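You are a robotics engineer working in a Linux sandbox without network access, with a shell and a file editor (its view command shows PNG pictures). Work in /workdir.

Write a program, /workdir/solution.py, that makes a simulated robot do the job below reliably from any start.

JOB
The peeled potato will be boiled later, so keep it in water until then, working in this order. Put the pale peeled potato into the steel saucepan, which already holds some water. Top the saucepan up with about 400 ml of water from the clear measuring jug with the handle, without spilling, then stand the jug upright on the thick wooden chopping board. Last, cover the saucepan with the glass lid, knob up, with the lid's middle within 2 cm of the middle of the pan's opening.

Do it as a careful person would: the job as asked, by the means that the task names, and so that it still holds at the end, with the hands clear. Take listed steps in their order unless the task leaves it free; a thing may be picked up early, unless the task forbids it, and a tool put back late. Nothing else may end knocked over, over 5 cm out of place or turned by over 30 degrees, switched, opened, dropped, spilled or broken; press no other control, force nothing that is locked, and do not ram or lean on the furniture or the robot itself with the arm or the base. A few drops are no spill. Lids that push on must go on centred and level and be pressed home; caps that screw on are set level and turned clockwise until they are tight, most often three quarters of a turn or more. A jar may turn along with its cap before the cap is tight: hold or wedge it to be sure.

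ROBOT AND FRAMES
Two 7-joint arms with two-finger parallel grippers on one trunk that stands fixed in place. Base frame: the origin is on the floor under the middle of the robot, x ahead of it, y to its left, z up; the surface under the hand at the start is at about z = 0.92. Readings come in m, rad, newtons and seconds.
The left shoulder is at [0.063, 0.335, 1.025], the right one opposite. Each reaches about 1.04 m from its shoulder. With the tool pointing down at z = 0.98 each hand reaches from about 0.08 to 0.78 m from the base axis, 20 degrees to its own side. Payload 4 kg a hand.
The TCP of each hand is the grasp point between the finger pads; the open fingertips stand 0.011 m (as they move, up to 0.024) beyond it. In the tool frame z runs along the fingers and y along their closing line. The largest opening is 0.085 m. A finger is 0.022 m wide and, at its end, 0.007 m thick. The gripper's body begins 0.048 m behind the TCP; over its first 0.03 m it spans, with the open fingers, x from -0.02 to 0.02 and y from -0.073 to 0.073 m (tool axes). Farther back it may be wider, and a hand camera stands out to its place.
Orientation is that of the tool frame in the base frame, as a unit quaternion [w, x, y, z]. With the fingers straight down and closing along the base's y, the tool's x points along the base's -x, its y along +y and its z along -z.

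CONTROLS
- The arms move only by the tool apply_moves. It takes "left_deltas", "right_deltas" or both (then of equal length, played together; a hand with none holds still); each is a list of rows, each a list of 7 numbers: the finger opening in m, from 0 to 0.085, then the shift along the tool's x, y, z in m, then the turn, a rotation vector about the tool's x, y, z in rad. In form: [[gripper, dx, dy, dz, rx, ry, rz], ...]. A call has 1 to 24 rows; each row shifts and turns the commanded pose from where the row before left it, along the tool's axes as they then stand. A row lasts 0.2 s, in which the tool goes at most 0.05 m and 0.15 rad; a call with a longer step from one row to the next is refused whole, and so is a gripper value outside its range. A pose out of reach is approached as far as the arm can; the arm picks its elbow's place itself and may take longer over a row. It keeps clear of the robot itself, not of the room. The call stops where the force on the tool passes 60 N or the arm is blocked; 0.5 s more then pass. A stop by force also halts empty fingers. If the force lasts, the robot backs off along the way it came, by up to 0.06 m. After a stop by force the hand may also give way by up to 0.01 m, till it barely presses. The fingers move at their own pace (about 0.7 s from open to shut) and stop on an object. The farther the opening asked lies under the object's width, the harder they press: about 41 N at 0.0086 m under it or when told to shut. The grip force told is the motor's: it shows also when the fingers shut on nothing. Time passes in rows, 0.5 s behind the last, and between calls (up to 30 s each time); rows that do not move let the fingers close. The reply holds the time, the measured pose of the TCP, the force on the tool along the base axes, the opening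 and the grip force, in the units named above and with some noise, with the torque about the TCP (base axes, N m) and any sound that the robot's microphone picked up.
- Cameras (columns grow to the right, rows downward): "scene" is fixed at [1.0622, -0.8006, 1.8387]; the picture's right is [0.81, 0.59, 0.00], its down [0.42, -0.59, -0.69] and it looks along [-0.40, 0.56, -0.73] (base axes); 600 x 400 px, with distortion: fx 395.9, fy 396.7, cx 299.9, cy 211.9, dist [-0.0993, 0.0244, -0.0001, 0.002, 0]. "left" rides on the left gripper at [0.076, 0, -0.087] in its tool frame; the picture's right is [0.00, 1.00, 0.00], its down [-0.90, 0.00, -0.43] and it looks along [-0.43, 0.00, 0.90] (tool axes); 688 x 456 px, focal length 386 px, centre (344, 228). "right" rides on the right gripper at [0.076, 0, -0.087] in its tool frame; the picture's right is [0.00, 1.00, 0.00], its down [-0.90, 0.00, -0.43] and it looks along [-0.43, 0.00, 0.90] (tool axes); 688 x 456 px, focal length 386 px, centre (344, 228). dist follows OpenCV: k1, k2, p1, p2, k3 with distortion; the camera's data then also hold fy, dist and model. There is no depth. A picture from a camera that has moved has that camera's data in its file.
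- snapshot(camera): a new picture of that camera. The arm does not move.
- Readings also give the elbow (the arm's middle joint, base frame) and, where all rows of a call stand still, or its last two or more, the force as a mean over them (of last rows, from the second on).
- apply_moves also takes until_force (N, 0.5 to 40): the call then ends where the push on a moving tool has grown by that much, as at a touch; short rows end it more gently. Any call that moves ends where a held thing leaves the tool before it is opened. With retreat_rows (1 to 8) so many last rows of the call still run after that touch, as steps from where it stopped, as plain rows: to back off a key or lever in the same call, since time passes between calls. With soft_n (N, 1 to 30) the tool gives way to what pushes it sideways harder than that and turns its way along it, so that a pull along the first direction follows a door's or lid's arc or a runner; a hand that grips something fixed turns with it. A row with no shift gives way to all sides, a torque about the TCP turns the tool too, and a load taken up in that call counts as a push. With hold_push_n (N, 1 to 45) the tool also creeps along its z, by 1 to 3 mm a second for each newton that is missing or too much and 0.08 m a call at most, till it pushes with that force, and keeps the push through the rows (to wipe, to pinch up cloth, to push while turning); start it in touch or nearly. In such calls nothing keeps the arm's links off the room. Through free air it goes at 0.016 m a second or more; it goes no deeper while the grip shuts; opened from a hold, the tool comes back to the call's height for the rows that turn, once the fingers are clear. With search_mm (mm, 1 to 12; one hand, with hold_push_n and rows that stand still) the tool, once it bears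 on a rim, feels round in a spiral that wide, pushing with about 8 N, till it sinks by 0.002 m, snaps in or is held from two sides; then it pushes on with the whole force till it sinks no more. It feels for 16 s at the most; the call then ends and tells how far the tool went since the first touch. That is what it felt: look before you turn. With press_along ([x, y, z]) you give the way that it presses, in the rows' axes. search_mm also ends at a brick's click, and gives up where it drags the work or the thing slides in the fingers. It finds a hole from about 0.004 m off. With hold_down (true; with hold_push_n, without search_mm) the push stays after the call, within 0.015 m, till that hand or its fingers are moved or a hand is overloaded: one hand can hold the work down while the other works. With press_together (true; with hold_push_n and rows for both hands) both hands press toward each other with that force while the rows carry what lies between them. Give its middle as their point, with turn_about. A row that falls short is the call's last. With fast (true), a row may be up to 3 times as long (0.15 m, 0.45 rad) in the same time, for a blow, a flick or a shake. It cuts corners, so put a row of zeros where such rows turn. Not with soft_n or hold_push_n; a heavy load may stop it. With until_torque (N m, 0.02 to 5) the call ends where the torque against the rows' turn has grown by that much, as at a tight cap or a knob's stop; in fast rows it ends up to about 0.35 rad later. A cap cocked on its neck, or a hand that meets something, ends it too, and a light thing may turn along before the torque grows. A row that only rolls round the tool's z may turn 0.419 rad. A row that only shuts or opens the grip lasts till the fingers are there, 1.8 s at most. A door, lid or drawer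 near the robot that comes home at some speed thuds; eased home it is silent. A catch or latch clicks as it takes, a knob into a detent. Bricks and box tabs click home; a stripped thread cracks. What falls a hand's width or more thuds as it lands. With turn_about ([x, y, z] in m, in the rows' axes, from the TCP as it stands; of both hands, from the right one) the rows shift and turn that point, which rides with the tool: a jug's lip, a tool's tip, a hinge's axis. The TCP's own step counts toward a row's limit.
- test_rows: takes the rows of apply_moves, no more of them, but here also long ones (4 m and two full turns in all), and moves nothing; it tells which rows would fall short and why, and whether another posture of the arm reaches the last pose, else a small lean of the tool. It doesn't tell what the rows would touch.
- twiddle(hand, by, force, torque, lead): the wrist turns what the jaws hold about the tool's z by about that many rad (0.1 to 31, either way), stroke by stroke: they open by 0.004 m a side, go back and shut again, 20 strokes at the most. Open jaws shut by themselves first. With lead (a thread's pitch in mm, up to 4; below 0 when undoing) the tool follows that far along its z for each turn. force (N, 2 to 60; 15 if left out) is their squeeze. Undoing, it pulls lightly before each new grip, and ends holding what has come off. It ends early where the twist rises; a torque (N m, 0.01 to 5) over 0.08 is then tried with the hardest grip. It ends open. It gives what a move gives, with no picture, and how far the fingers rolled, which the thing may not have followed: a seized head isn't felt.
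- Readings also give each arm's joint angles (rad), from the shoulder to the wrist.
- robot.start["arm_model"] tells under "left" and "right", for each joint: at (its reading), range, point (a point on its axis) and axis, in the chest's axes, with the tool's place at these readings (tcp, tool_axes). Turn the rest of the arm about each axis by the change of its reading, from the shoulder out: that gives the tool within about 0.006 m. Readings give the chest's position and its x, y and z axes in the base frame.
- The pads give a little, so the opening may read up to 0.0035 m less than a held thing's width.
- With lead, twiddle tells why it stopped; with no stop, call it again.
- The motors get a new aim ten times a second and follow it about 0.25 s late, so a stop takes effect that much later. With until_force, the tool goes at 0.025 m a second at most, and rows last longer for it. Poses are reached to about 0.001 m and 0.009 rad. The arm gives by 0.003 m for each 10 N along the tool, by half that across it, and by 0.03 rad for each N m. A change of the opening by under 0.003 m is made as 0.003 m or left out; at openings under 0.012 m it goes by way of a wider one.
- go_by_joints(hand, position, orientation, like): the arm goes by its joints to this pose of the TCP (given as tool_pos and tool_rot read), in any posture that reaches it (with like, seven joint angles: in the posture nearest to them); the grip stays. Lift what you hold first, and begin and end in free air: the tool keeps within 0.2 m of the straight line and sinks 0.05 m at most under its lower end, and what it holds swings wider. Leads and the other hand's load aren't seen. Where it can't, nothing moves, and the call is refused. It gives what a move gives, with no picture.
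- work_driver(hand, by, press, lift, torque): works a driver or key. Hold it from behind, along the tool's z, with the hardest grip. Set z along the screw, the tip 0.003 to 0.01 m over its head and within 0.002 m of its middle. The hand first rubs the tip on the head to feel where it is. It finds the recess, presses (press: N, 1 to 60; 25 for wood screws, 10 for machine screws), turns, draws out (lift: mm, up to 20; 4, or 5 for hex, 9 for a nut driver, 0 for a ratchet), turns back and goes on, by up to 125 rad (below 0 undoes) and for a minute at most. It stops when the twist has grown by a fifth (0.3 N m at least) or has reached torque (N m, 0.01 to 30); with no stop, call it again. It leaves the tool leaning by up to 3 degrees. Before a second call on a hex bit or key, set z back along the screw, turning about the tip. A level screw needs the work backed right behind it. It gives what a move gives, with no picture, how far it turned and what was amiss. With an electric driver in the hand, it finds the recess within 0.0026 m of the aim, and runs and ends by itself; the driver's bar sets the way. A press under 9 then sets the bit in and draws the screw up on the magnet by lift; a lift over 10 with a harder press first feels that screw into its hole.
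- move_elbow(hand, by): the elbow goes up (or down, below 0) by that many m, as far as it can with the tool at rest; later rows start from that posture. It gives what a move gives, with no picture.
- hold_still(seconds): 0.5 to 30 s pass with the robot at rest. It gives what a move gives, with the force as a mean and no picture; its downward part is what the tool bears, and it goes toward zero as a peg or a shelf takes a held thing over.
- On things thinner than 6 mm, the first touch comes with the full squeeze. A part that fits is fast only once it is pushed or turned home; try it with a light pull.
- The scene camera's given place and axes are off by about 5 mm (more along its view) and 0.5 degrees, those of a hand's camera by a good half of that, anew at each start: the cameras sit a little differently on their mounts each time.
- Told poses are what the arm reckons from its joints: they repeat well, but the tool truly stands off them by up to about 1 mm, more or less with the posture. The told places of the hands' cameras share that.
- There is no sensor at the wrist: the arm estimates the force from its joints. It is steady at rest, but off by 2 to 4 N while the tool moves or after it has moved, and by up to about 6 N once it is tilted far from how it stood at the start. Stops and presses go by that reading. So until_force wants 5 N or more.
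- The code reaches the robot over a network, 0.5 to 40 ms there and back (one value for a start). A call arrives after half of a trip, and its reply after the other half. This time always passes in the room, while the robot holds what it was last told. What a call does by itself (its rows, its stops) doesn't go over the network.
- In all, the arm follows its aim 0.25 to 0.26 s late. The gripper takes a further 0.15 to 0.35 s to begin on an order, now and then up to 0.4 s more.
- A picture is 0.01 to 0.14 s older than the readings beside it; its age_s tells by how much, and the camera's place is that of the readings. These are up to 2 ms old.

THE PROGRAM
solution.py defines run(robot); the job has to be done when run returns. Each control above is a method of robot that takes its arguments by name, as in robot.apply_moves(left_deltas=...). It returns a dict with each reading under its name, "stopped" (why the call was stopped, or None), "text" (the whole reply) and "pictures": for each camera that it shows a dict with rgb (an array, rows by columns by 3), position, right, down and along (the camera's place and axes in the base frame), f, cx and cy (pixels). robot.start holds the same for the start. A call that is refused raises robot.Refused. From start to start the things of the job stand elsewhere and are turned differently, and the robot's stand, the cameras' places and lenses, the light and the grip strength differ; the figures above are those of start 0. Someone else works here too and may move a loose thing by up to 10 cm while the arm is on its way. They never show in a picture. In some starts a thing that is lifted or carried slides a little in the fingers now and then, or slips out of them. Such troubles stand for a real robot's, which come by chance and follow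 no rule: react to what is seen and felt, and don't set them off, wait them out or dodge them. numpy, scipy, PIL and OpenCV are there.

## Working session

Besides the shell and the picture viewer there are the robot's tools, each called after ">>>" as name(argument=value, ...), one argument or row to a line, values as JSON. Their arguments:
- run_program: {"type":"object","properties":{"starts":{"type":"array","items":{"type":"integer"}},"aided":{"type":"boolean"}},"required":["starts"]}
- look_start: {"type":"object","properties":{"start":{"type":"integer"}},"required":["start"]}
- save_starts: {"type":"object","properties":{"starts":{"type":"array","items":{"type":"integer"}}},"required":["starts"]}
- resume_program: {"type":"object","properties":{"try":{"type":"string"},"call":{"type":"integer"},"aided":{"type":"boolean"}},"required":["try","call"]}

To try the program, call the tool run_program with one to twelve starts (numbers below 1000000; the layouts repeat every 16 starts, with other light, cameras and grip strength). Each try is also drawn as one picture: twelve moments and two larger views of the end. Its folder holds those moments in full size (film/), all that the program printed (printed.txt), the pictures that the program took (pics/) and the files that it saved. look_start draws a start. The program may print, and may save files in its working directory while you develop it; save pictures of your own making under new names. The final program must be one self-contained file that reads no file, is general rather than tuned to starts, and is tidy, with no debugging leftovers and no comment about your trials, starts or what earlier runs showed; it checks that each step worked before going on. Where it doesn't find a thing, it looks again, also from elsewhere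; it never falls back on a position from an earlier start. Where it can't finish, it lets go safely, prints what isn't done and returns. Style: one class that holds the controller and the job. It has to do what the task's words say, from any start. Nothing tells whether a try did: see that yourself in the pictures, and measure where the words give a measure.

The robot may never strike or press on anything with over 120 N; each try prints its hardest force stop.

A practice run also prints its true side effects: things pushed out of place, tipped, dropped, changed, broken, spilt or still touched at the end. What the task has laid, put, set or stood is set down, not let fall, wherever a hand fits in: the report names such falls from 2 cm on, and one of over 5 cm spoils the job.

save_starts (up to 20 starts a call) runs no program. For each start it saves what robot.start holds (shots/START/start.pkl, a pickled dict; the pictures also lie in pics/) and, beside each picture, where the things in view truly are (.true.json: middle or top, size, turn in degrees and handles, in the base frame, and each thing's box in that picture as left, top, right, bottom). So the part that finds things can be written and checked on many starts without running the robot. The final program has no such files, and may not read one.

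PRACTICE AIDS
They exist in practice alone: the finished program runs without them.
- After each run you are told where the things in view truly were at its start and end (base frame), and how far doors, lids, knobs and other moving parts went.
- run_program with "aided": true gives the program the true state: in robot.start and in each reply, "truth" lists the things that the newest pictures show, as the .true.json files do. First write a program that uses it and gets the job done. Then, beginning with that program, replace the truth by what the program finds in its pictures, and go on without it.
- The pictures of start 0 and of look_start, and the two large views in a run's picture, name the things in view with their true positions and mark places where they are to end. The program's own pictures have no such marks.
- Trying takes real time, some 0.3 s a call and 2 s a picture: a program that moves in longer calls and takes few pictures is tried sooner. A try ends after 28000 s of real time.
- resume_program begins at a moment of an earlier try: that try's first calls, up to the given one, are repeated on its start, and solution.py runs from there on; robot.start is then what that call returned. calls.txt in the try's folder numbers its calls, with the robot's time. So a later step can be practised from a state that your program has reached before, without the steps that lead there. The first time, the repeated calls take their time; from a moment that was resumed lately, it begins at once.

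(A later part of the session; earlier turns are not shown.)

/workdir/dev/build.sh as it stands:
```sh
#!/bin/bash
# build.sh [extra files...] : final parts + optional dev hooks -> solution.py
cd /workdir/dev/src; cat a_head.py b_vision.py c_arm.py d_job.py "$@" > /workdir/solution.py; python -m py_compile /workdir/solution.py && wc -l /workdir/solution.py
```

```bash
cd /workdir; dev/build.sh; for d in runs/027_* runs/028_*; do echo == $d; grep -A60 "STEP cover" $d/log.txt | grep -v "move right" | cut -c1-215; done
```

```text
1026 /workdir/solution.py
== runs/027_start1235
 197.9 STEP cover real 16
 203.6    move left [0.324, 0.37, 1.149] miss 0.0005 0.003 room 0.80/0.13 q [-0.46, -0.45, -0.13, 1.94, -0.16, 1.22, 0.23] w 0.0853 
 203.6 p005 spot lid 0.14 score 0.74/0.14 [0.3547, 0.3741, 0.92] yaw 0.0 tilt 0.0 | true [0.355, 0.374] foot 0.92 yaw -91.0 tilt 0
 206.3    move left [0.34, 0.107, 1.228] miss 0.0015 0.007 room 0.65/0.65 q [-0.19, -0.23, -0.58, 1.52, -0.25, 1.38, 0.27] w 0.0853 
 206.3 p006 spot saucepan 0.14 score 0.94/0.24 [0.3628, 0.0877, 0.92] yaw 82.0 tilt 0.0 | true [0.3623, 0.0885] foot 0.92 yaw 84.0 tilt 0
 209.1    move left [0.324, 0.371, 1.149] miss 0.0009 0.006 room 0.80/0.65 q [-0.48, -0.44, -0.13, 1.94, -0.16, 1.22, 0.24] w 0.0853 
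 209.1 p007 spot lid 0.14 score 0.73/0.15 [0.3543, 0.3739, 0.92] yaw 0.0 tilt 0.0 | true [0.355, 0.374] foot 0.92 yaw -91.0 tilt 0
 211.3    move left [0.331, 0.384, 1.085] miss 0.0006 0.009 room 0.74/0.74 q [-0.32, -0.2, 0.02, 1.93, -0.13, 1.26, 0.76] w 0.0853 
 211.3 p008 spot lid 0.12 score 0.79/0.14 [0.3556, 0.3745, 0.92] yaw 0.0 tilt 0.0 | true [0.355, 0.374] foot 0.92 yaw -91.0 tilt 0
 213.1    move left [0.347, 0.377, 1.012] miss 0.0010 0.007 room 1.01/0.74 q [-0.3, -0.12, 0.01, 2.11, -0.17, 1.0, 0.79] w 0.0853 
 213.1 p009 spot lid 0.12 score 0.70/0.14 [0.3555, 0.3741, 0.92] yaw 0.0 tilt 0.0 | true [0.355, 0.374] foot 0.92 yaw -91.0 tilt 0
 216.7    move left [0.353, 0.375, 0.977] miss 0.0003 0.005 room 1.09/1.00 q [-0.29, -0.06, 0.0, 2.18, -0.17, 0.86, 0.79] w 0.0853 
 216.7 p010 spot lid 0.12 score 0.52/0.15 [0.3557, 0.373, 0.92] yaw 0.0 tilt 0.0 | true [0.355, 0.374] foot 0.92 yaw -91.0 tilt 0
 222.0    move left [0.318, 0.43, 0.988] miss 0.0008 0.002 room 0.95/0.95 q [-0.38, -0.1, 0.16, 2.18, -0.19, 0.94, 1.04] w 0.0409 
 229.9    move left [0.318, 0.429, 1.094] miss 0.0007 0.003 room 0.69/0.69 q [-0.37, -0.19, 0.15, 1.9, -0.14, 1.31, 0.94] w 0.0409 
 229.9 p011 grip lid True score 0.81 slide [0.3, -0.1, 1.4] rot [-0.2, -0.3, -0.0] [0.3209, 0.4285, 1.0349] yaw -0.3 tilt 0.2 | true [0.32, 0.429] foot 1.036 yaw -91.0 tilt 0 w 0.0409
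 234.8    move left [0.364, 0.09, 1.109] miss 0.0026 0.013 room 0.71/0.63 q [0.13, 0.07, -0.47, 1.62, -0.1, 1.29, 0.63] w 0.0409 
 234.8 p012 grip lid True score 0.70 slide [0.4, 0.1, 1.4] rot [-0.0, -0.3, 0.0] [0.365, 0.0872, 1.0501] yaw -46.5 tilt 0.3 | true [0.365, 0.088] foot 1.05 yaw -137.0 tilt 0 w 0.0409
 236.3    move left [0.361, 0.091, 1.109] miss 0.0008 0.010 room 0.71/0.71 q [0.13, 0.06, -0.47, 1.62, -0.09, 1.3, 0.64] w 0.0409 
 236.3 p013 spot saucepan 0.12 score 0.66/0.38 [0.3646, 0.0914, 0.92] yaw 162.0 tilt 0.0 | true [0.3623, 0.0885] foot 0.92 yaw 84.0 tilt 0
 242.9    move left [0.361, 0.091, 1.064] miss 0.0295 0.008 room 0.95/0.70 q [0.13, 0.08, -0.47, 1.75, -0.09, 1.15, 0.65] w 0.0409 
 246.4    move left [0.355, 0.108, 1.149] miss 0.0006 0.000 room 0.58/0.58 q [0.1, 0.02, -0.44, 1.54, -0.13, 1.42, 0.69] w 0.0704 
 249.7    move left [0.338, 0.108, 1.235] miss 0.0007 0.006 room 0.63/0.58 q [0.04, -0.22, -0.43, 1.51, -0.19, 1.39, 0.2] w 0.0853 
 249.7 p014 spot lid 0.14 score 0.66/0.13 [0.3625, 0.0891, 1.006] yaw -47.5 tilt 0.0 | true [0.363, 0.089] foot 1.006 yaw -138.0 tilt 0
 249.7 RECOVER None
 252.9    move left [0.41, 0.271, 1.316] miss 0.0009 0.005 room 0.13/0.13 q [-0.1, 0.04, -0.34, 0.97, 0.08, 1.88, -0.2] w 0.0853 
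== runs/028_start50051
 341.1 STEP cover real 19
 346.2    move left [0.382, 0.388, 1.148] miss 0.0007 0.007 room 0.87/0.13 q [-0.71, -0.3, -0.32, 1.85, -0.21, 1.15, 0.26] w 0.0853 
 346.2 p005 spot lid 0.14 score 0.80/0.12 [0.4138, 0.3932, 0.92] yaw 0.0 tilt 0.0 | true [0.414, 0.395] foot 0.92 yaw -94.0 tilt 0
 348.9    move left [0.339, 0.105, 1.228] miss 0.0021 0.008 room 0.65/0.65 q [-0.41, -0.27, -0.7, 1.52, -0.34, 1.42, 0.36] w 0.0853 
 348.9 p006 spot saucepan 0.14 score 0.94/0.23 [0.3617, 0.087, 0.92] yaw 82.0 tilt 0.0 | true [0.3623, 0.0885] foot 0.92 yaw 84.0 tilt 0
 351.7    move left [0.384, 0.389, 1.149] miss 0.0013 0.003 room 0.87/0.65 q [-0.72, -0.3, -0.34, 1.85, -0.21, 1.15, 0.26] w 0.0853 
 351.7 p007 spot lid 0.14 score 0.80/0.12 [0.414, 0.3939, 0.92] yaw 0.0 tilt 0.0 | true [0.414, 0.395] foot 0.92 yaw -94.0 tilt 0
 353.9    move left [0.395, 0.377, 1.085] miss 0.0007 0.003 room 0.77/0.77 q [-0.81, -0.06, -0.72, 1.79, 0.09, 1.22, -0.63] w 0.0853 
 353.9 p008 spot lid 0.12 score 0.84/0.13 [0.4141, 0.3937, 0.92] yaw 0.0 tilt 0.0 | true [0.414, 0.395] foot 0.92 yaw -94.0 tilt 0
 355.5    move left [0.407, 0.388, 1.012] miss 0.0006 0.004 room 1.02/0.77 q [-0.76, 0.06, -0.73, 1.95, 0.2, 0.98, -0.75] w 0.0853 
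 355.5 p009 spot lid 0.12 score 0.87/0.12 [0.4141, 0.3942, 0.92] yaw 0.0 tilt 0.0 | true [0.414, 0.395] foot 0.92 yaw -94.0 tilt 0
 359.1    move left [0.413, 0.392, 0.978] miss 0.0005 0.004 room 1.11/1.02 q [-0.77, 0.14, -0.77, 2.02, 0.29, 0.88, -0.84] w 0.0853 
 359.1 p010 spot lid 0.12 score 0.73/0.12 [0.4143, 0.3943, 0.92] yaw 0.0 tilt 0.0 | true [0.414, 0.395] foot 0.92 yaw -94.0 tilt 0
 363.9    move left [0.412, 0.453, 0.988] miss 0.0005 0.000 room 1.13/1.11 q [-0.89, 0.14, -0.7, 1.97, 0.24, 0.89, -0.62] w 0.0405 
 371.3    move left [0.412, 0.453, 1.088] miss 0.0004 0.002 room 0.79/0.79 q [-0.92, 0.03, -0.67, 1.72, 0.12, 1.21, -0.47] w 0.0405 
 371.3 p011 grip lid True score 0.71 slide [-0.0, -0.5, 0.6] rot [-0.4, -0.2, 0.0] [0.4142, 0.4549, 1.0304] yaw 0.1 tilt 0.5 | true [0.414, 0.455] foot 1.031 yaw -94.0 tilt 0 w 0.0405
 376.6    move left [0.358, 0.086, 1.108] miss 0.0016 0.007 room 0.71/0.69 q [-0.3, 0.19, -1.27, 1.61, 0.34, 1.33, -0.84] w 0.0405 
 376.6 p012 grip lid True score 0.69 slide [-0.2, -0.2, 0.6] rot [-0.2, -0.1, 0.0] [0.3606, 0.0857, 1.0498] yaw -49.6 tilt 0.2 | true [0.361, 0.086] foot 1.049 yaw -144.0 tilt 1 w 0.0405
 378.0    move left [0.359, 0.088, 1.108] miss 0.0005 0.006 room 0.71/0.71 q [-0.3, 0.19, -1.27, 1.61, 0.34, 1.34, -0.84] w 0.0405 
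 378.0 p013 spot saucepan 0.12 score 0.65/0.39 [0.3621, 0.0892, 0.92] yaw -82.0 tilt 0.0 | true [0.3623, 0.0885] foot 0.92 yaw 84.0 tilt 0
 384.4    move left [0.359, 0.087, 1.064] miss 0.0299 0.002 room 0.94/0.71 q [-0.27, 0.22, -1.25, 1.73, 0.39, 1.21, -0.91] w 0.0405 
 387.6    move left [0.341, 0.09, 1.148] miss 0.0007 0.002 room 0.58/0.58 q [-0.39, 0.11, -1.32, 1.52, 0.26, 1.44, -0.76] w 0.0707 
 390.9    move left [0.338, 0.108, 1.235] miss 0.0011 0.003 room 0.63/0.58 q [-0.28, -0.25, -0.62, 1.5, -0.29, 1.42, 0.32] w 0.0853 
 390.9 p014 spot lid 0.14 score 0.66/0.18 [0.3615, 0.0869, 1.006] yaw -49.3 tilt 0.0 | true [0.362, 0.087] foot 1.006 yaw -144.0 tilt 0
 390.9 RECOVER None
 394.1    move left [0.411, 0.27, 1.315] miss 0.0010 0.007 room 0.13/0.13 q [-0.38, 0.05, -0.64, 0.97, 0.09, 1.87, -0.22] w 0.0853 
```

```bash
cd /workdir && awk 'length>120' solution.py | head; wc -l solution.py; cat solution.py | sed -n 1,420p
```

```text
1026 solution.py
"""Keep a peeled potato in water: potato into the saucepan, 400 ml from the jug, jug onto
the board, lid onto the pan.

Poses are 4 x 4 matrices in the base frame. A thing's pose has its origin under its middle,
z up and x along its handle. Things are found by fitting their outlines to the pictures of
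the hand cameras. Lengths are in m, angles in rad and volumes in ml.
"""
from contextlib import suppress

import cv2
import numpy as np
from numpy import radians as rad
from numpy.linalg import inv, norm
from scipy.spatial.transform import Rotation, Slerp

TABLE = 0.92
AMOUNT = 400.0
ATTEMPTS = 8
UP = np.array([0.0, 0.0, 1.0])
SIDE = {"left": 1, "right": -1}
OTHER = {"left": "right", "right": "left"}
OPEN = 0.085

BOARD = np.array([0.2145, 0.22, 0.04])       # half length, half width, thickness
POTATO = np.array([0.054, 0.027, 0.0235])    # half axes
PAN_FLOOR, PAN_SEAT = 0.005, 0.086           # heights at which the potato and the lid rest
JUG_LIP = np.array([-0.069, 0.0, 0.145])
WATER_AT_LEVEL = ([0.0095, 0.042, 0.0712, 0.098, 0.124, 0.145], [0, 250, 500, 750, 1000, 1210])
TILT_FOR_WATER = ([0, 50, 102, 145, 197, 290, 388, 500, 610, 1000], rad([88, 78, 72, 69, 65, 60, 55, 50, 45, 20]))

# Least score with which a thing counts as seen.
SEEN = {"board": 0.66, "bowl": 0.42, "saucepan": 0.45, "jug": 0.38, "lid": 0.42, "potato": 0.55}
SEEN_IN_HAND = 0.24

# For each grasp: heights of the looks on the way down, how far off the thing may show in them and from
# the grasp itself, the fingers' opening before and after, and their width when they hold.
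HOVERS = {"potato": (0.12, 0.055), "jug": (0.12, 0.075), "lid": (0.11, 0.035)}
LEEWAY = {"potato": (0.018, 0.03), "jug": (0.012, 0.025), "lid": (0.012, 0.008)}
OPENINGS = {"potato": (OPEN, 0.07), "jug": (0.035, 0.035), "lid": (OPEN, 0.07)}
WIDTHS = {"potato": (0.03, 0.066), "jug": (0.0015, 0.012), "lid": (0.02, 0.05)}

# A thing that has slid farther than this in the fingers early on is set down and taken anew.
MOST_SLIDE = {"jug": 0.015, "lid": 0.007}

# The room that things take, as rounded boxes: middle x, half length, half width, radius, height.
BULK = {"board": [(0, BOARD[0], BOARD[1], 0, BOARD[2])],
        "bowl": [(0, 0, 0, 0.098, 0.126)],
        "saucepan": [(0, 0, 0, 0.089, 0.097), (0.17, 0.075, 0, 0.012, 0.105)],
        "jug": [(0.015, 0.02, 0, 0.068, 0.145)],
        "lid": [(0, 0, 0, 0.09, 0.058)],
        "potato": [(0, 0.027, 0, 0.027, 0.055)]}

# Camera places from which the table is searched: x, y to either side, lean outward in degrees.
VANTAGES = [(0.55, 0.18, 13), (0.46, 0.27, -10), (0.55, 0.36, 22), (0.44, 0.50, -10), (0.38, 0.17, -8)]


# Geometry

def unit(v):
    return v / norm(v, axis=-1, keepdims=True)


def wrap(angle):
    return (angle + np.pi) % (2 * np.pi) - np.pi


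def heading(angle):
    """Level unit vectors at azimuths."""
    return np.stack([np.cos(angle), np.sin(angle), np.zeros_like(angle, float)], -1)


def azimuth(v):
    return np.arctan2(v[..., 1], v[..., 0])


def turn(rotvec):
    return Rotation.from_rotvec(rotvec).as_matrix()


def frame(place=(0, 0, 0), axes=np.eye(3)):
    """Poses from places and axes."""
    pose = np.zeros(np.broadcast_shapes(np.shape(place)[:-1], axes.shape[:-2]) + (4, 4))
    pose[..., :3, :3], pose[..., :3, 3], pose[..., 3, 3] = axes, place, 1
    return pose


def upright(place, yaw):
    return frame(place, turn(np.multiply.outer(yaw, UP)))


def raised(pose, height):
    return frame(np.multiply.outer(height, UP)) @ pose


def origin(pose):
    return pose[..., :3, 3]


def yaw_of(pose):
    """The turn about the vertical that is left of a pose once its lean is taken out."""
    return np.arctan2(pose[1, 0] - pose[0, 1], pose[0, 0] + pose[1, 1])


def lean_of(pose):
    return Rotation.from_matrix(pose[:3, :3] @ turn(-yaw_of(pose) * UP)).as_rotvec()


def tilt_of(pose):
    return np.arccos(np.clip(pose[2, 2], -1, 1))


def apart(pose, other):
    """Level distance between two poses."""
    return norm(origin(pose)[..., :2] - origin(other)[..., :2], axis=-1)


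def placed(poses, points):
    """Points that are given in a pose's axes, for one pose or many."""
    return points @ poses[..., :3, :3].swapaxes(-1, -2) + origin(poses)[..., None, :]


def grid(*values):
    return np.stack(np.meshgrid(*values, indexing="ij"), -1).reshape(-1, len(values))


def fit(score, guess, spread, blurs, samples=200):
    """Cross-entropy search for the parameters that maximise score(parameter rows, blur)."""
    random = np.random.default_rng(0)
    mean, spread = np.array(guess, float), np.array(spread, float)
    root = np.diag(spread)
    for blur in blurs:
        rows = mean + random.standard_normal((samples, len(mean))) @ root.T
        rows[0] = mean
        best = rows[np.argsort(-score(rows, blur))[:samples // 16]]
        steps = best - mean
        mean = best.mean(0)
        cover = np.cov(best.T) + 0.3 * steps.T @ steps / len(best)
        root = np.linalg.cholesky(cover + np.diag((0.02 * spread) ** 2))
    return mean


# Outlines: arrays of points and of their tangents

def ring(radius, height, count=60):
    angles = np.arange(count) * 2 * np.pi / count
    return np.array([radius * heading(angles) + height * UP, heading(angles + np.pi / 2)])


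def line(start, end, count):
    points = np.linspace(start, end, 2 * count + 1)[1::2]
    return np.array([points, np.tile(unit(np.subtract(end, start)), (count, 1))])


def join(*outlines):
    return np.concatenate(outlines, 1)


def jug_outline():
    """The rim with its spout, the top of the handle and the foot."""
    angles = rad(np.arange(-180, 180, 4))
    spout = np.cos(np.clip(angles / rad(33), -1, 1) * np.pi / 2) ** 2
    radii = 0.0595 + 0.0111 * spout * (1 - 0.35 * np.clip(np.abs(angles) / rad(15), 0, 1) ** 2)
    rim = radii[:, None] * heading(angles + np.pi) + 0.1445 * UP
    handle = [line([0.064, y, 0.135], [0.095, y, 0.135], 8) for y in (-0.01, 0.01)]
    return join([rim, unit(np.roll(rim, -1, 0) - np.roll(rim, 1, 0))], *handle, ring(0.049, 0.006, 30))


def jug_scale():
    """Points on the red lines and figures that are printed on the jug's wall."""
    strokes = [(-76.5, -69, 0.124)]
    for long, short in (0.124, 0.1113), (0.098, 0.0848), (0.0712, 0.0568), (0.042, 0.0258):
        strokes += [(-110.3, -94, long), (-110.3, -101, short)]
        strokes += [(-91, -78, long + step) for step in (-0.002, 0, 0.002)]
    return np.vstack([(0.051 + 0.072 * z) * heading(rad(np.arange(first, last, 1.5))) + z * UP
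                      for first, last, z in strokes])


def board_outline(count):
    corners = BOARD * [[-1, -1, 1], [-1, 1, 1], [1, 1, 1], [1, -1, 1]]
    return join(*(line(start, end, count) for start, end in zip(corners, np.roll(corners, -1, 0))))


RIM = {"saucepan": ring(0.08925, 0.0915),
       "lid": join(ring(0.08925, 0.0115, 30), ring(0.07825, 0.012, 30), ring(0.019, 0.058, 30)),
       "jug": ring(0.0595, 0.1445),
       "bowl": ring(0.095, 0.125)}
OUTLINE = {**RIM, "jug": jug_outline()}
JUG_SCALE = jug_scale()

# Points of the open hand and of the things it carries that have to stay clear of the room.
HAND_HULL = np.vstack([grid([0], [-0.05, 0.05], [0.011]), grid([-0.014, 0.014], [-0.065, 0.065], [-0.03]),
                       grid([-0.02, 0.02], np.linspace(-0.073, 0.073, 7), [-0.048]),
                       grid([0.06, 0.1], [-0.03, 0, 0.03], [-0.07])])
HULL = {"potato": grid([-0.05, 0.05], [-0.025, 0.025], [0]),
        "lid": ring(0.09, 0, 24)[0],
        "jug": np.vstack([ring(0.05 + 0.07 * z, z, 16)[0] for z in np.linspace(0, 0.14, 15)]
                         + [JUG_LIP, [0.085, 0, 0.03], [0.103, 0, 0.08], [0.103, 0, 0.13]])}


# Pictures

CAMERA = frame([0.076, 0, -0.087], turn([0, -rad(25.5), 0]) @ turn(rad(90) * UP))    # in the tool's axes


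def project(pic, points):
    """Pixel columns and rows of points; those behind the camera land far outside."""
    x, y, depth = np.moveaxis((points - origin(pic["pose"])) @ pic["pose"][:3, :3], -1, 0)
    scale = pic["f"] / np.maximum(depth, 1e-3)
    return pic["cx"] - 0.5 + scale * x, pic["cy"] - 0.5 + scale * y


def backproject(pic, pixels, height):
    """Where the rays of pixels meet a level plane."""
    slopes = (pixels + 0.5 - [pic["cx"], pic["cy"]]) / pic["f"]
    rays = np.column_stack([slopes, np.ones(len(slopes))]) @ pic["pose"][:3, :3].T
    eye = origin(pic["pose"])
    return eye + rays * (height - eye[2]) / np.minimum(rays[:, 2:], -1e-3)


def sample(pic, image, points):
    """Values of an image of the picture's size where points show in it; zero outside."""
    shape, size = points.shape[:-1], points.size // 3
    maps = [np.resize(np.float32(np.clip(a, -9, 9999)), (size // 1024 + 1, 1024)) for a in project(pic, points)]
    values = cv2.remap(image, *maps, cv2.INTER_LINEAR).reshape((-1,) + image.shape[2:])
    return values[:size].reshape(shape + image.shape[2:])


def smooth(image, blur):
    return cv2.GaussianBlur(image.astype(np.float32), (0, 0), blur)


def finger_mask(pic, opening):
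    """1 where a hand camera sees past its own fingers, else 0."""
    mask = np.ones(pic["rgb"].shape[:2], np.uint8)
    gap = max(1450 * opening - 8, 0)
    tip = np.interp(opening, [0.0, 0.05, OPEN], [258, 262, 284])
    finger = np.array([[0, tip], [60, tip], [115, tip + 55], [170, tip + 85], [310, 460], [15, 460], [0, tip + 60]])
    for side in (-1, 1):
        cv2.fillPoly(mask, [np.int32((finger + [gap, 0]) * [side, 1] + [pic["cx"], 0])], 0)
    return mask.astype(np.float32)


def mount_error(pic, tool):
    """How far a hand camera sits off its nominal place, from where it sees the open finger pads."""
    inner, outer, rear, tip = 0.04385, 0.0491, -0.0267, 0.0073
    sides = [([inner, rear], [inner, tip], [1, 0]), ([outer, rear], [outer, tip - 0.008], [-1, 0]),
             ([inner, rear], [outer, rear], [0, 1]), ([inner, tip], [outer, tip], [0, -1])]
    mirror = np.array([[1, -1, 1], [1, 1, 1]])[:, None, None]
    points = mirror * [line([0.011, *start], [0.011, *end], 10)[0] for start, end, _ in sides]
    inward = mirror * [[[0, *way]] for _, _, way in sides]

    def score(shifts, blur):
        image = np.log(smooth(pic["rgb"].mean(2), 0.7 + blur) + 10)
        within, beside = (sample(pic, image, placed(tool, points + step * inward - shifts[:, None, None, None]))
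                          for step in (0.00025 * (1 + blur), -0.00025 * (1 + blur)))
        contrast = (within - beside).mean(-1)
        return (contrast[..., :2] + 0.5 * np.minimum(np.abs(contrast[..., 2:]), 0.2)).sum((1, 2))

    starts = grid(*[np.linspace(-0.0156, 0.0156, 27)] * 3)
    fits = np.array([fit(score, start, [0.0008] * 3, (2, 1, 1, 0, 0, 0))
                     for start in starts[np.argsort(-score(starts, 3))[:4]]])
    return fits[np.argmax(score(fits, 0))]


def edge_field(pic, blur):
    """Per pixel: the edge's direction as a double-angle vector up to 1 long, and the visibility."""
    fields = pic.setdefault("edges", {})
    if not fields:
        image = smooth(pic["rgb"], 0.8)
        gx, gy = cv2.Sobel(image, -1, 1, 0), cv2.Sobel(image, -1, 0, 1)
        tensor = smooth(np.stack([gx * gx - gy * gy, 2 * gx * gy, gx * gx + gy * gy], -1).sum(2), 1.0)
        energy = tensor[..., 2]
        scale = cv2.dilate(energy, np.ones((5, 5))) + 2.0 * np.percentile(energy, 25) + 100.0
        fields[0] = np.dstack([tensor[..., :2] / scale[..., None], np.ones_like(scale)]) * pic["clear"][..., None]
    if blur not in fields:
        fields[blur] = smooth(fields[0], blur)
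    return fields[blur]


def match(pics, outline, poses, blur=0):
    """How well the pictures have edges along an outline at each pose, up to 1."""
    points, ahead = placed(poses, outline[0]), placed(poses, outline[0] + 1e-4 * outline[1])
    support = seen = 0
    for pic in pics:
        du, dv = np.subtract(project(pic, ahead), project(pic, points))
        cos, sin, clear = np.moveaxis(sample(pic, edge_field(pic, blur), points), -1, 0)
        support += ((cos * (dv * dv - du * du) - sin * 2 * du * dv) / (du * du + dv * dv + 1e-12)).sum(-1)
        seen += clear.sum(-1)
    return support / np.maximum(seen, 0.6 * outline.shape[1])


def refine(pic, kind, pose):
    """(score, pose) of a round thing that stands within a few mm of a pose."""
    def poses(rows):
        return pose @ upright(rows * [1, 1, 0], rows[..., 2] * (kind == "jug"))

    best = poses(fit(lambda rows, blur: match([pic], OUTLINE[kind], poses(rows), blur),
                     np.zeros(3), [0.002, 0.002, 0.05], (3, 1.5, 1.5, 0, 0, 0)))
    return match([pic], OUTLINE[kind], best), best


def round_things(pic, kind, places, count=4):
    """(score, pose) of the best fits of a round thing among the places where it could stand."""
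    places = places[sample(pic, np.ones_like(pic["clear"]), places + RIM[kind][0].mean(0)) > 0]
    scores = match([pic], RIM[kind], frame(places), 1.5) if len(places) else []
    found = []
    while len(found) < count and len(places):
        place = places[np.argmax(scores)]
        poses = upright(place, rad(np.arange(0, 360 if kind == "jug" else 1, 3)))
        found.append(refine(pic, kind, poses[np.argmax(match([pic], OUTLINE[kind], poses, 1.5))]))
        others = norm(places - place, axis=1) > 0.025
        places, scores = places[others], scores[others]
    return found


def potatoes(pic, floor):
    """(score, pose) of the pale yellow ovals that could be the potato lying at a height."""
    red, green, blue = np.moveaxis(smooth(pic["rgb"], 1.5), 2, 0)
    hue = (green - blue) / np.maximum(red - blue + 8, 1) * np.clip((red - blue - 10) / 15, 0, 1)
    hue[blue > 225] = 1
    found = []
    for level in np.arange(0.56, 0.86, 0.02):
        mask = cv2.morphologyEx(np.uint8((hue > level) * pic["clear"]), cv2.MORPH_OPEN, np.ones((7, 7)))
        for contour in cv2.findContours(mask, cv2.RETR_EXTERNAL, cv2.CHAIN_APPROX_SIMPLE)[0]:
            area, hull = cv2.contourArea(contour), cv2.convexHull(contour)
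            if area < 400:
                continue
            m = cv2.moments(np.float32(backproject(pic, hull[:, 0], floor + POTATO[2])[:, :2]))
            place = np.array([m["m10"] / m["m00"], m["m01"] / m["m00"], floor])
            ray = place + POTATO[2] * UP - origin(pic["pose"])
            stretch = POTATO[2] * ray[:2] / ray[2]
            spread = 4 * np.array([[m["mu20"], m["mu11"]], [m["mu11"], m["mu02"]]]) / m["m00"]
            squares, axes = np.linalg.eigh(spread - np.outer(stretch, stretch))
            misfit = np.abs(np.sqrt(np.maximum(squares[::-1], 0)) / POTATO[:2] - 1).sum()
            found.append((1 - misfit - 2 * (1 - area / cv2.contourArea(hull)), upright(place, azimuth(axes[:, 1]))))
    return found


def boards(pics, places):
    """(score, pose) of the best fits of the board: a warm-coloured square with a sharp outline."""
    coarse, fine = board_outline(8), board_outline(25)
    images = []
    for pic in pics:
        excess = smooth(pic["rgb"][..., 0], 4) - smooth(pic["rgb"][..., 2], 4)
        warm = np.clip(excess / max(np.percentile(excess, 80), 1), 0, 1)
        images.append(np.dstack([warm * pic["clear"], pic["clear"]]))

    def warmth(poses, size):
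        points = placed(poses, coarse[0] * [size, size, 1])
        total = sum(sample(pic, image, points).sum(1) for pic, image in zip(pics, images))
        return total[:, 0] / np.maximum(total[:, 1], 0.4 * coarse.shape[1])

    def poses_of(rows):
        return upright(rows * [1, 1, 0] + TABLE * UP, rows[..., 2])

    def score(rows, blur):
        poses = poses_of(rows)
        contrast = (warmth(poses, 0.5) + warmth(poses, 0.9)) / 2 - warmth(poses, 1.12)
        return contrast + match(pics, fine if blur < 4 else coarse, poses, blur)

    starts = np.vstack([places * [1, 1, 0] + yaw * UP for yaw in rad(np.arange(-45, 45, 7.5))])
    fits = np.array([fit(score, start, [0.012, 0.012, 0.06], (4, 4, 3, 3, 1.5, 1.5, 0, 0))
                     for start in starts[np.argsort(-score(starts, 6))[:20:4]]])
    return list(zip(score(fits, 0), poses_of(fits)))


def with_handle(pic, pan):
    """The saucepan's pose, turned to where a bright bar leaves its rim."""
    poses = upright(origin(pan), rad(np.arange(0, 360, 2)))
    image = np.dstack([np.log(smooth(pic["rgb"][..., 2], 1.5) + 20), pic["clear"]])
    values = np.array([sample(pic, image, placed(poses, np.linspace([0.10, y, 0.084], [0.17, y, 0.093], 12)))
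                       for y in (0, -0.017, 0.017)])
    contrast = np.clip(values[0, ..., 0] - values[1:, ..., 0].max(0), -0.3, 0.6) * values[..., 1].min(0)
    return poses[np.argmax(contrast.mean(1))]


def red_marks(pic, count=80):
    """Columns and rows of some of the pixels of thin red strokes ahead of the fingers."""
    image = np.log(smooth(pic["rgb"], 0.8) + 25)
    red, green, blue = np.moveaxis(image - cv2.blur(image, (11, 11)), 2, 0)
    redness = red - green - np.abs(green - blue)
    redness[:, :330] = redness[:, 540:] = 0
    rows, columns = np.nonzero(redness > 0.055)
    picks = np.linspace(0, len(rows) - 1, count).astype(int)
    return np.float32([columns[picks], rows[picks]]) if len(rows) > count else np.zeros((2, 1), np.float32)


def jug_in_hand(pic, tool, grip):
    """(score, pose in the tool's axes) of the pinched jug, from its red scale.

    From the way it was gripped it may have slid, spun about its own axis and rolled on the pads.
    """
    marks = red_marks(pic)

    def grips(rows):
        slide, spin, roll, shift = rows.T
        slip = frame(np.outer(slide, UP) + np.outer(shift, [1, 0, 0]), turn(np.outer(roll, [0, 1, 0])))
        return slip @ grip @ upright([0, 0, 0], spin)

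    def score(rows, blur):
        columns, lines = np.float32(project(pic, placed(tool @ grips(rows), JUG_SCALE)))
        gaps = (columns[..., None] - marks[0]) ** 2 + (lines[..., None] - marks[1]) ** 2
        explained, shown = ((1 / (1 + gaps.min(axis) / (3.5 + blur) ** 2)).mean(1) for axis in (1, 2))
        return explained * shown - 2000 * rows[:, 3] ** 2 - rows[:, 2] ** 2

    starts = grid(np.arange(-0.002, 0.056, 0.004), rad(np.arange(-20, 21, 4)), rad(np.arange(-12, 25, 4)), 0.0)
    fits = np.array([fit(score, start, [0.002, 0.03, 0.03, 0.0005], (3, 2, 1, 0, 0, 0), 100)
                     for start in starts[np.argsort(-score(starts, 4))[:24:3]]])
    return max(zip(score(fits, 0), grips(fits)), key=lambda item: item[0])


def lid_in_hand(pic, tool, grip):
    """(score, pose in the tool's axes) of the lid, whose knob may have slid and rolled on the pads."""
    knob = origin(grip @ frame(0.05 * UP))

    def grips(rows):
        return frame(knob + rows[:, :3], turn(rows[:, 3:] @ np.eye(2, 3))) @ frame(-knob) @ grip

    def score(rows, blur):
        return match([pic], OUTLINE["lid"], tool @ grips(rows), blur) - 500 * (rows[:, :2] ** 2).sum(1)
```

```bash
cd /workdir && sed -n 420,1030p solution.py | head -330
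```

```text
        return match([pic], OUTLINE["lid"], tool @ grips(rows), blur) - 500 * (rows[:, :2] ** 2).sum(1)

    starts = grid([-0.004, 0, 0.004], 0.0, np.arange(0, 0.021, 0.004), rad([-5, 0, 5]), rad(np.arange(-40, 41, 2.5)))
    fits = np.array([fit(score, start, [0.002, 0.001, 0.002, 0.03, 0.03], (4, 3, 3, 1.5, 1.5, 0, 0, 0), 300)
                     for start in starts[np.argsort(-score(starts, 4))[:18:3]]])
    return max(zip(score(fits, 0), grips(fits)), key=lambda item: item[0])


def water_in(pic, jug):
    """What a standing jug holds, from its highest clear water line."""
    levels = np.arange(0.012, 0.135, 0.0005)
    scores = np.array([match([pic], ring(0.0478 + 0.069 * level, level), jug) for level in levels])
    return np.interp(levels[np.argmax(scores * (1 + 12 * levels))], *WATER_AT_LEVEL)


# The arms

FINGERS_DOWN = frame(axes=np.diag([1.0, -1.0, -1.0]))


def shoulder(hand):
    return np.array([0.063, 0.335 * SIDE[hand], 1.025])


def bearing(hand, pose):
    return azimuth(origin(pose) - shoulder(hand))


def posture(hand, tools):
    """With the elbow up: how far within the arm's limits tool poses are, and the last joint's angle."""
    upper, fore = 0.4208, 0.3143
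    wrist = origin(tools) - 0.3095 * tools[..., :3, 2] - shoulder(hand)
    way, reach = unit(wrist), norm(wrist, axis=-1)
    along = np.minimum((reach ** 2 + upper ** 2 - fore ** 2) / (2 * reach), upper)[..., None]
    elbow = along * way + np.sqrt(upper ** 2 - along ** 2) * unit(UP - way * way[..., 2:])
    forearm = np.einsum("...i,...ij->...j", unit(wrist - elbow), tools[..., :3, :3])
    bend, roll = np.arccos(forearm[..., 2]), azimuth(forearm)
    return np.min([8 * (0.728 - reach), 2.0 - bend, 0.5 * (2.95 - np.abs(roll))], 0), roll


def elbow_up(hand, tool):
    """Rough joint angles of the plain posture for a tool pose."""
    return [float(-SIDE[hand] * bearing(hand, tool)), 0.1, 0, 1.3, 0, 1.4, float(-SIDE[hand] * posture(hand, tool)[1])]


def reached(goal, tool):
    miss = inv(goal) @ tool
    return norm(origin(miss)) < 0.01 and Rotation.from_matrix(miss[:3, :3]).magnitude() < 0.08


def ease(hand, *tools):
    """How easily the arm reaches all of some tool poses, up to 0.25; below 0 it may not."""
    room = np.min([posture(hand, poses)[0] for poses in tools], 0)
    return 0.25 * (1 - np.exp(-np.maximum(room, 0) / 0.12)) + 3 * np.minimum(room, 0)


def pointing(place, side, lean=0.0, toward=0.0):
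    """A tool pose with the camera at an azimuth and the fingers leaning from straight down toward another."""
    return frame(place, turn(lean * np.cross(heading(toward), UP)) @ turn(side * UP)) @ FINGERS_DOWN


def viewing(place, along, top=0.0):
    """The tool pose whose camera looks along a direction from a place, the picture's top at an azimuth."""
    along = unit(along)
    right = unit(np.cross(along, heading(top)))
    return frame(place, np.column_stack([right, np.cross(along, right), along])) @ inv(CAMERA)


def backed(tool, distance):
    return tool @ frame([0, 0, -distance])


def paced(paths, speed, rate):
    """Split paths of equal length into calls: poses one row apart that start and end gently."""
    turns = [Rotation.from_matrix(path[:, :3, :3]) for path in paths]
    shifts = np.max([norm(np.diff(origin(path), axis=0) / speed, axis=1) for path in paths], 0)
    angles = np.max([(each[:-1].inv() * each[1:]).magnitude() for each in turns], 0)
    clock = np.append(0, np.cumsum(np.maximum(shifts, angles / rate) + 1e-6))
    calls = int(np.ceil(clock[-1] / 21))
    rows = np.arange(np.ceil(clock[-1] / calls) + 3) + 0.5
    ramp = np.cumsum(np.minimum(np.minimum(rows, rows[::-1]), 3))
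    for call in range(calls):
        times = np.minimum((call + ramp / ramp[-1]) / calls * clock[-1], clock[-1])
        yield [frame(np.column_stack([np.interp(times, clock, x) for x in origin(path).T]),
                     Slerp(clock, each)(times).as_matrix()) for path, each in zip(paths, turns)]


def rows_through(start, poses, opening):
    steps = inv(np.concatenate([[start], poses[:-1]])) @ poses
    rotvecs = Rotation.from_matrix(steps[:, :3, :3]).as_rotvec()
    return np.column_stack([np.full(len(steps), opening), origin(steps), rotvecs]).tolist()


def grasps(hand, kind, pose):
    """Ways to take a thing, as tool poses in its own axes, and how much each is to be avoided."""
    outward = bearing(hand, pose) - yaw_of(pose)
    options = []
    if kind == "jug":
        # The wall is pinched beside the handle, on the side from which the camera sees the scale.
        for angle in rad(np.arange(-34, -63, -2)):
            place = 0.0558 * heading(angle) + 0.114 * UP
            options.append((pointing(place, angle - np.pi / 2, rad(4), angle + np.pi), 0.2 * abs(angle + rad(40))))
    elif kind == "lid":
        for swing, lean in rad(grid(np.arange(-90, 91, 30), [0, 12])):
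            place = 0.0575 * UP - 0.012 * lean * heading(outward + swing)
            options.append((pointing(place, outward + swing, lean, outward + swing), 0.05 * abs(swing) - 0.1 * lean))
    else:
        for side, lean in rad(grid([0, 180], np.arange(0, 46, 5))):
            z = pointing(UP, 0.0, lean, outward)[:3, 2]
            y = unit(np.cross(z, heading(side)))
            options.append((frame((0.025 + 0.03 * abs(y[2])) * UP, np.column_stack([np.cross(y, z), y, z])), lean))
    return map(np.array, zip(*options))


class PotatoJob:
    """Controller and job. A step that goes wrong raises RuntimeError and is begun again."""

    def __init__(self, robot):
        self.robot = robot
        self.faults = (RuntimeError, robot.Refused)
        self.readings = dict(robot.start)
        self.opening = dict.fromkeys(SIDE, OPEN)
        self.mount = {}
        for hand in SIDE:
            pic = {**robot.start["pictures"][hand], "pose": self.tool(hand) @ CAMERA}
            self.mount[hand] = frame(mount_error(pic, self.tool(hand))) @ CAMERA
        self.known = {}             # pose of each thing where it was last seen or set down
        self.home = {}              # pose from which each thing was taken
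        self.hand = None            # the hand that takes things in this step
        self.load = None            # what it holds
        self.grasp = None           # the load's pose in the tool's axes as it was taken
        self.grip = None            # the same as last seen
        self.water = None           # what the jug holds
        self.water_left = None      # what it is to hold after pouring
        self.pours = 0              # how often it has been tilted all the way to that
        self.troubles = 0           # how often the present step has gone wrong
        self.random = np.random.default_rng(0)

    # The job

    def run(self):
        steps = [("find the things", lambda: len(self.known.keys() - {"bowl"}) == 5, self.find_all),
                 ("put the potato into the saucepan", self.potato_is_in, self.put_potato),
                 ("pour the water and stand the jug on the board", self.jug_is_done, self.use_jug),
                 ("cover the saucepan", self.lid_is_on, self.put_lid)]
        for index, (name, is_done, act) in enumerate(steps):
            if not self.achieve(name, is_done, act):
                print("Not done:", "; ".join(step[0] for step in steps[index:]))
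                break
        else:
            print("Done.")
        self.recover()

    def achieve(self, name, is_done, act):
        """Act until a look shows that the step is done."""
        self.troubles = 0
        for attempts_left in range(ATTEMPTS, -1, -1):
            try:
                if is_done():
                    return True
                if attempts_left:
                    act()
            except self.faults as fault:
                print(f"Trouble ({name}): {fault}")
                self.recover()
                self.troubles += 1
        return False

    def find_all(self):
        self.survey("board", "bowl", "saucepan", "jug", "lid", "potato")

    def potato_is_in(self):
        self.locate("saucepan")
        self.locate("potato")
        return apart(self.known["potato"], self.known["saucepan"]) < 0.06

    def put_potato(self):
        self.take("potato")
        middle = placed(self.grip, POTATO[None] * UP)[0]
        place = origin(self.known["saucepan"]) + (PAN_FLOOR + POTATO[2]) * UP
        swings = rad(np.arange(-180, 180, 15))
        tools = upright(place, yaw_of(self.tool(self.hand) @ FINGERS_DOWN) + swings) @ FINGERS_DOWN @ frame(-middle)
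        rest = self.choose(tools, ease(self.hand, tools, raised(tools, 0.13)) - 0.03 * np.abs(swings))
        self.carry(rest, 0.1)
        self.confirm(OTHER[self.hand], "saucepan", 0.012)
        self.lower(rest)
        self.confirm(OTHER[self.hand], "saucepan", 0.012)
        self.release()

    def jug_is_done(self):
        self.water = water_in(self.locate("jug"), self.known["jug"])
        if self.water_left is None:
            if self.water < 0.9 * AMOUNT:
                raise RuntimeError("too little water is seen in the jug")
            self.water_left = max(self.water - AMOUNT, 0)
        return self.poured() and self.board_margin(origin(self.known["jug"])) > 0.05

    def poured(self):
        return self.water < self.water_left + 0.12 * AMOUNT or self.pours > 1

    def use_jug(self):
        self.survey("board", "bowl")
        if not self.poured():
            self.locate("saucepan")
            self.locate("jug")
        self.take("jug")
        if not self.poured():
            self.pour()
        self.stand_jug()

    def pour(self):
        """Tilt the jug about its lip over the pan until it keeps only what is to be left."""
        first, last = np.interp([self.water, self.water_left], *TILT_FOR_WATER)
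        ways = rad(grid(np.arange(40, 161, 10), [0, 15, 30, 45]))
        jugs = np.array([self.pouring(way, np.linspace(0, last + rad(6), 9)) for way in ways])
        way = self.choose(ways, ease("right", *(jugs @ inv(self.grip)).swapaxes(0, 1))
                          - 2 * origin(jugs)[:, 4:, 2].mean(1) - 0.02 * ways[:, 1])

        def tilt_to(tilt, rate):
            now = self.tool("right")
            tools = self.pouring(way, np.linspace(tilt_of(now @ self.grip), tilt, 20)) @ inv(self.grip)
            self.follow({"right": np.concatenate([[now], tools[1:]])}, 0.015, rate)

        self.carry(self.pouring(way, np.zeros(1))[0] @ inv(self.grip), 0.1)
        self.confirm("left", "saucepan", 0.012)
        if not self.check_grip(MOST_SLIDE["jug"]):
            raise RuntimeError("it can't be seen how the jug is held")
        try:
            tilt_to(first - rad(10), rad(3))
            self.confirm("left", "saucepan", 0.012)
            for tilt in (*np.linspace(first, last, 4), last):
                self.check_grip(0.042)
                tilt_to(tilt, rad(1))
            self.robot.hold_still(seconds=2.5)
            self.pours += 1
        finally:
            if self.load:
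                tilt_to(0.0, rad(3))
        self.check_grip()

    def pouring(self, way, tilts):
        """Poses of the jug at tilts; way is the spout's first azimuth and its swing before water flows."""
        share = np.minimum(tilts / rad(40), 1)
        spouts = way[0] + way[1] * share
        lips = origin(self.known["saucepan"]) + 0.13 * UP - (0.07 - 0.028 * share)[:, None] * heading(spouts)
        jugs = upright(lips, spouts + np.pi) @ frame(axes=turn(np.outer(tilts, [0, -1, 0]))) @ frame(-JUG_LIP)
        return raised(jugs, np.maximum(self.shortfall(placed(jugs, HULL["jug"]), 0.008, "jug") + 0.02, 0))

    def stand_jug(self):
        spots = grid(np.linspace(-0.14, 0.14, 15), np.linspace(-0.14, 0.14, 15), rad(np.arange(0, 360, 20)))
        jugs = self.known["board"] @ upright(spots * [1, 1, 0] + BOARD * UP, spots[:, 2])
        tools = jugs @ inv(self.grip)
        crowding = (np.maximum(self.shortfall(placed(jugs, HULL["jug"]), 0.03, "jug", "board"), 0)
                    + np.maximum(0.24 - apart(jugs, self.known["saucepan"]), 0))
        travel = apart(tools, self.tool("right"))
        jug = self.choose(jugs, ease("right", tools, raised(tools, 0.04)) - 5 * crowding - 0.1 * travel)
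        self.station({"left": self.stand_by("left", "board")})
        self.confirm("left", "board", 0.025)
        self.carry(jug @ inv(self.grip), 0.02)
        self.confirm("left", "board", 0.025)
        self.check_grip()
        self.carry(jug @ inv(self.grip), 0.02)
        self.lower(jug @ inv(self.grip))
        self.release()

    def lid_is_on(self):
        pic = self.locate("lid")
        lid = self.known["lid"]
        if apart(lid, self.known["saucepan"]) > 0.012:
            return False
        # A rim that shows beside the lid's own belongs to a pan that has been moved.
        rims = round_things(pic, "saucepan", self.places("saucepan", 0.12))
        return all(apart(rim, lid) < 0.012 for score, rim in rims if score > 0.5)

    def put_lid(self):
        self.locate("saucepan")
        self.locate("lid")
        self.take("lid")
        pan = self.known["saucepan"]
        swing = bearing(self.hand, pan) - bearing(self.hand, self.known["lid"])
        lid = upright(origin(pan) + PAN_SEAT * UP, yaw_of(self.known["lid"]) + swing)
        self.carry(lid @ inv(self.grip), 0.1)
        self.check_grip()
        self.carry(lid @ inv(self.grip), 0.02)
        self.confirm(OTHER[self.hand], "saucepan", 0.012)
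        self.lower(lid @ inv(self.grip))
        self.release()

    def recover(self):
        """Put back what is held, or else set it down where it is, and take the hands clear."""
        def put_back():
            self.carry(self.home[self.load] @ inv(self.grip), 0.03)
            self.lower(self.home[self.load] @ inv(self.grip))
            self.release()

        def let_go():
            self.move(raised(self.tool(self.hand), -0.2), 0.004, guard=7)
            self.release()

        for action in (put_back, put_back, let_go):
            with suppress(*self.faults):
                if self.load:
                    action()
        with suppress(*self.faults):
            if self.hand and not self.load:
                self.withdraw()
                self.station({hand: self.vantage(hand, *VANTAGES[1]) for hand in SIDE})

    # Handling things

    def take(self, kind):
        """Grasp a located thing, watching it on the way down, and lift it."""
        hand = self.hand = self.hand_for(kind)
        options, costs = grasps(hand, kind, self.known[kind])
        tools = self.known[kind] @ options
        crowding = np.maximum(self.shortfall(placed(tools, HAND_HULL), 0.008, kind) + 0.004, 0)
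        reach = ease(hand, tools, backed(tools, HOVERS[kind][0]), raised(tools, 0.11))
        grasp = self.choose(options, reach - costs - 20 * crowding)
        for height in HOVERS[kind]:
            self.move(backed(self.known[kind] @ grasp, height))
            pose = self.confirm(hand, kind, LEEWAY[kind][0])
            if kind != "potato":    # it has no sharp outline, and is best placed from farther off
                self.known[kind] = pose
        self.set_opening(OPENINGS[kind][0])
        if self.move(self.known[kind] @ grasp, 0.005, guard=9):
            raise RuntimeError(f"the hand met something on its way to the {kind}")
        if kind != "jug":
            self.confirm(hand, kind, LEEWAY[kind][1])
        else:
            score, grip = jug_in_hand(self.look(hand), self.tool(hand), inv(grasp))
```

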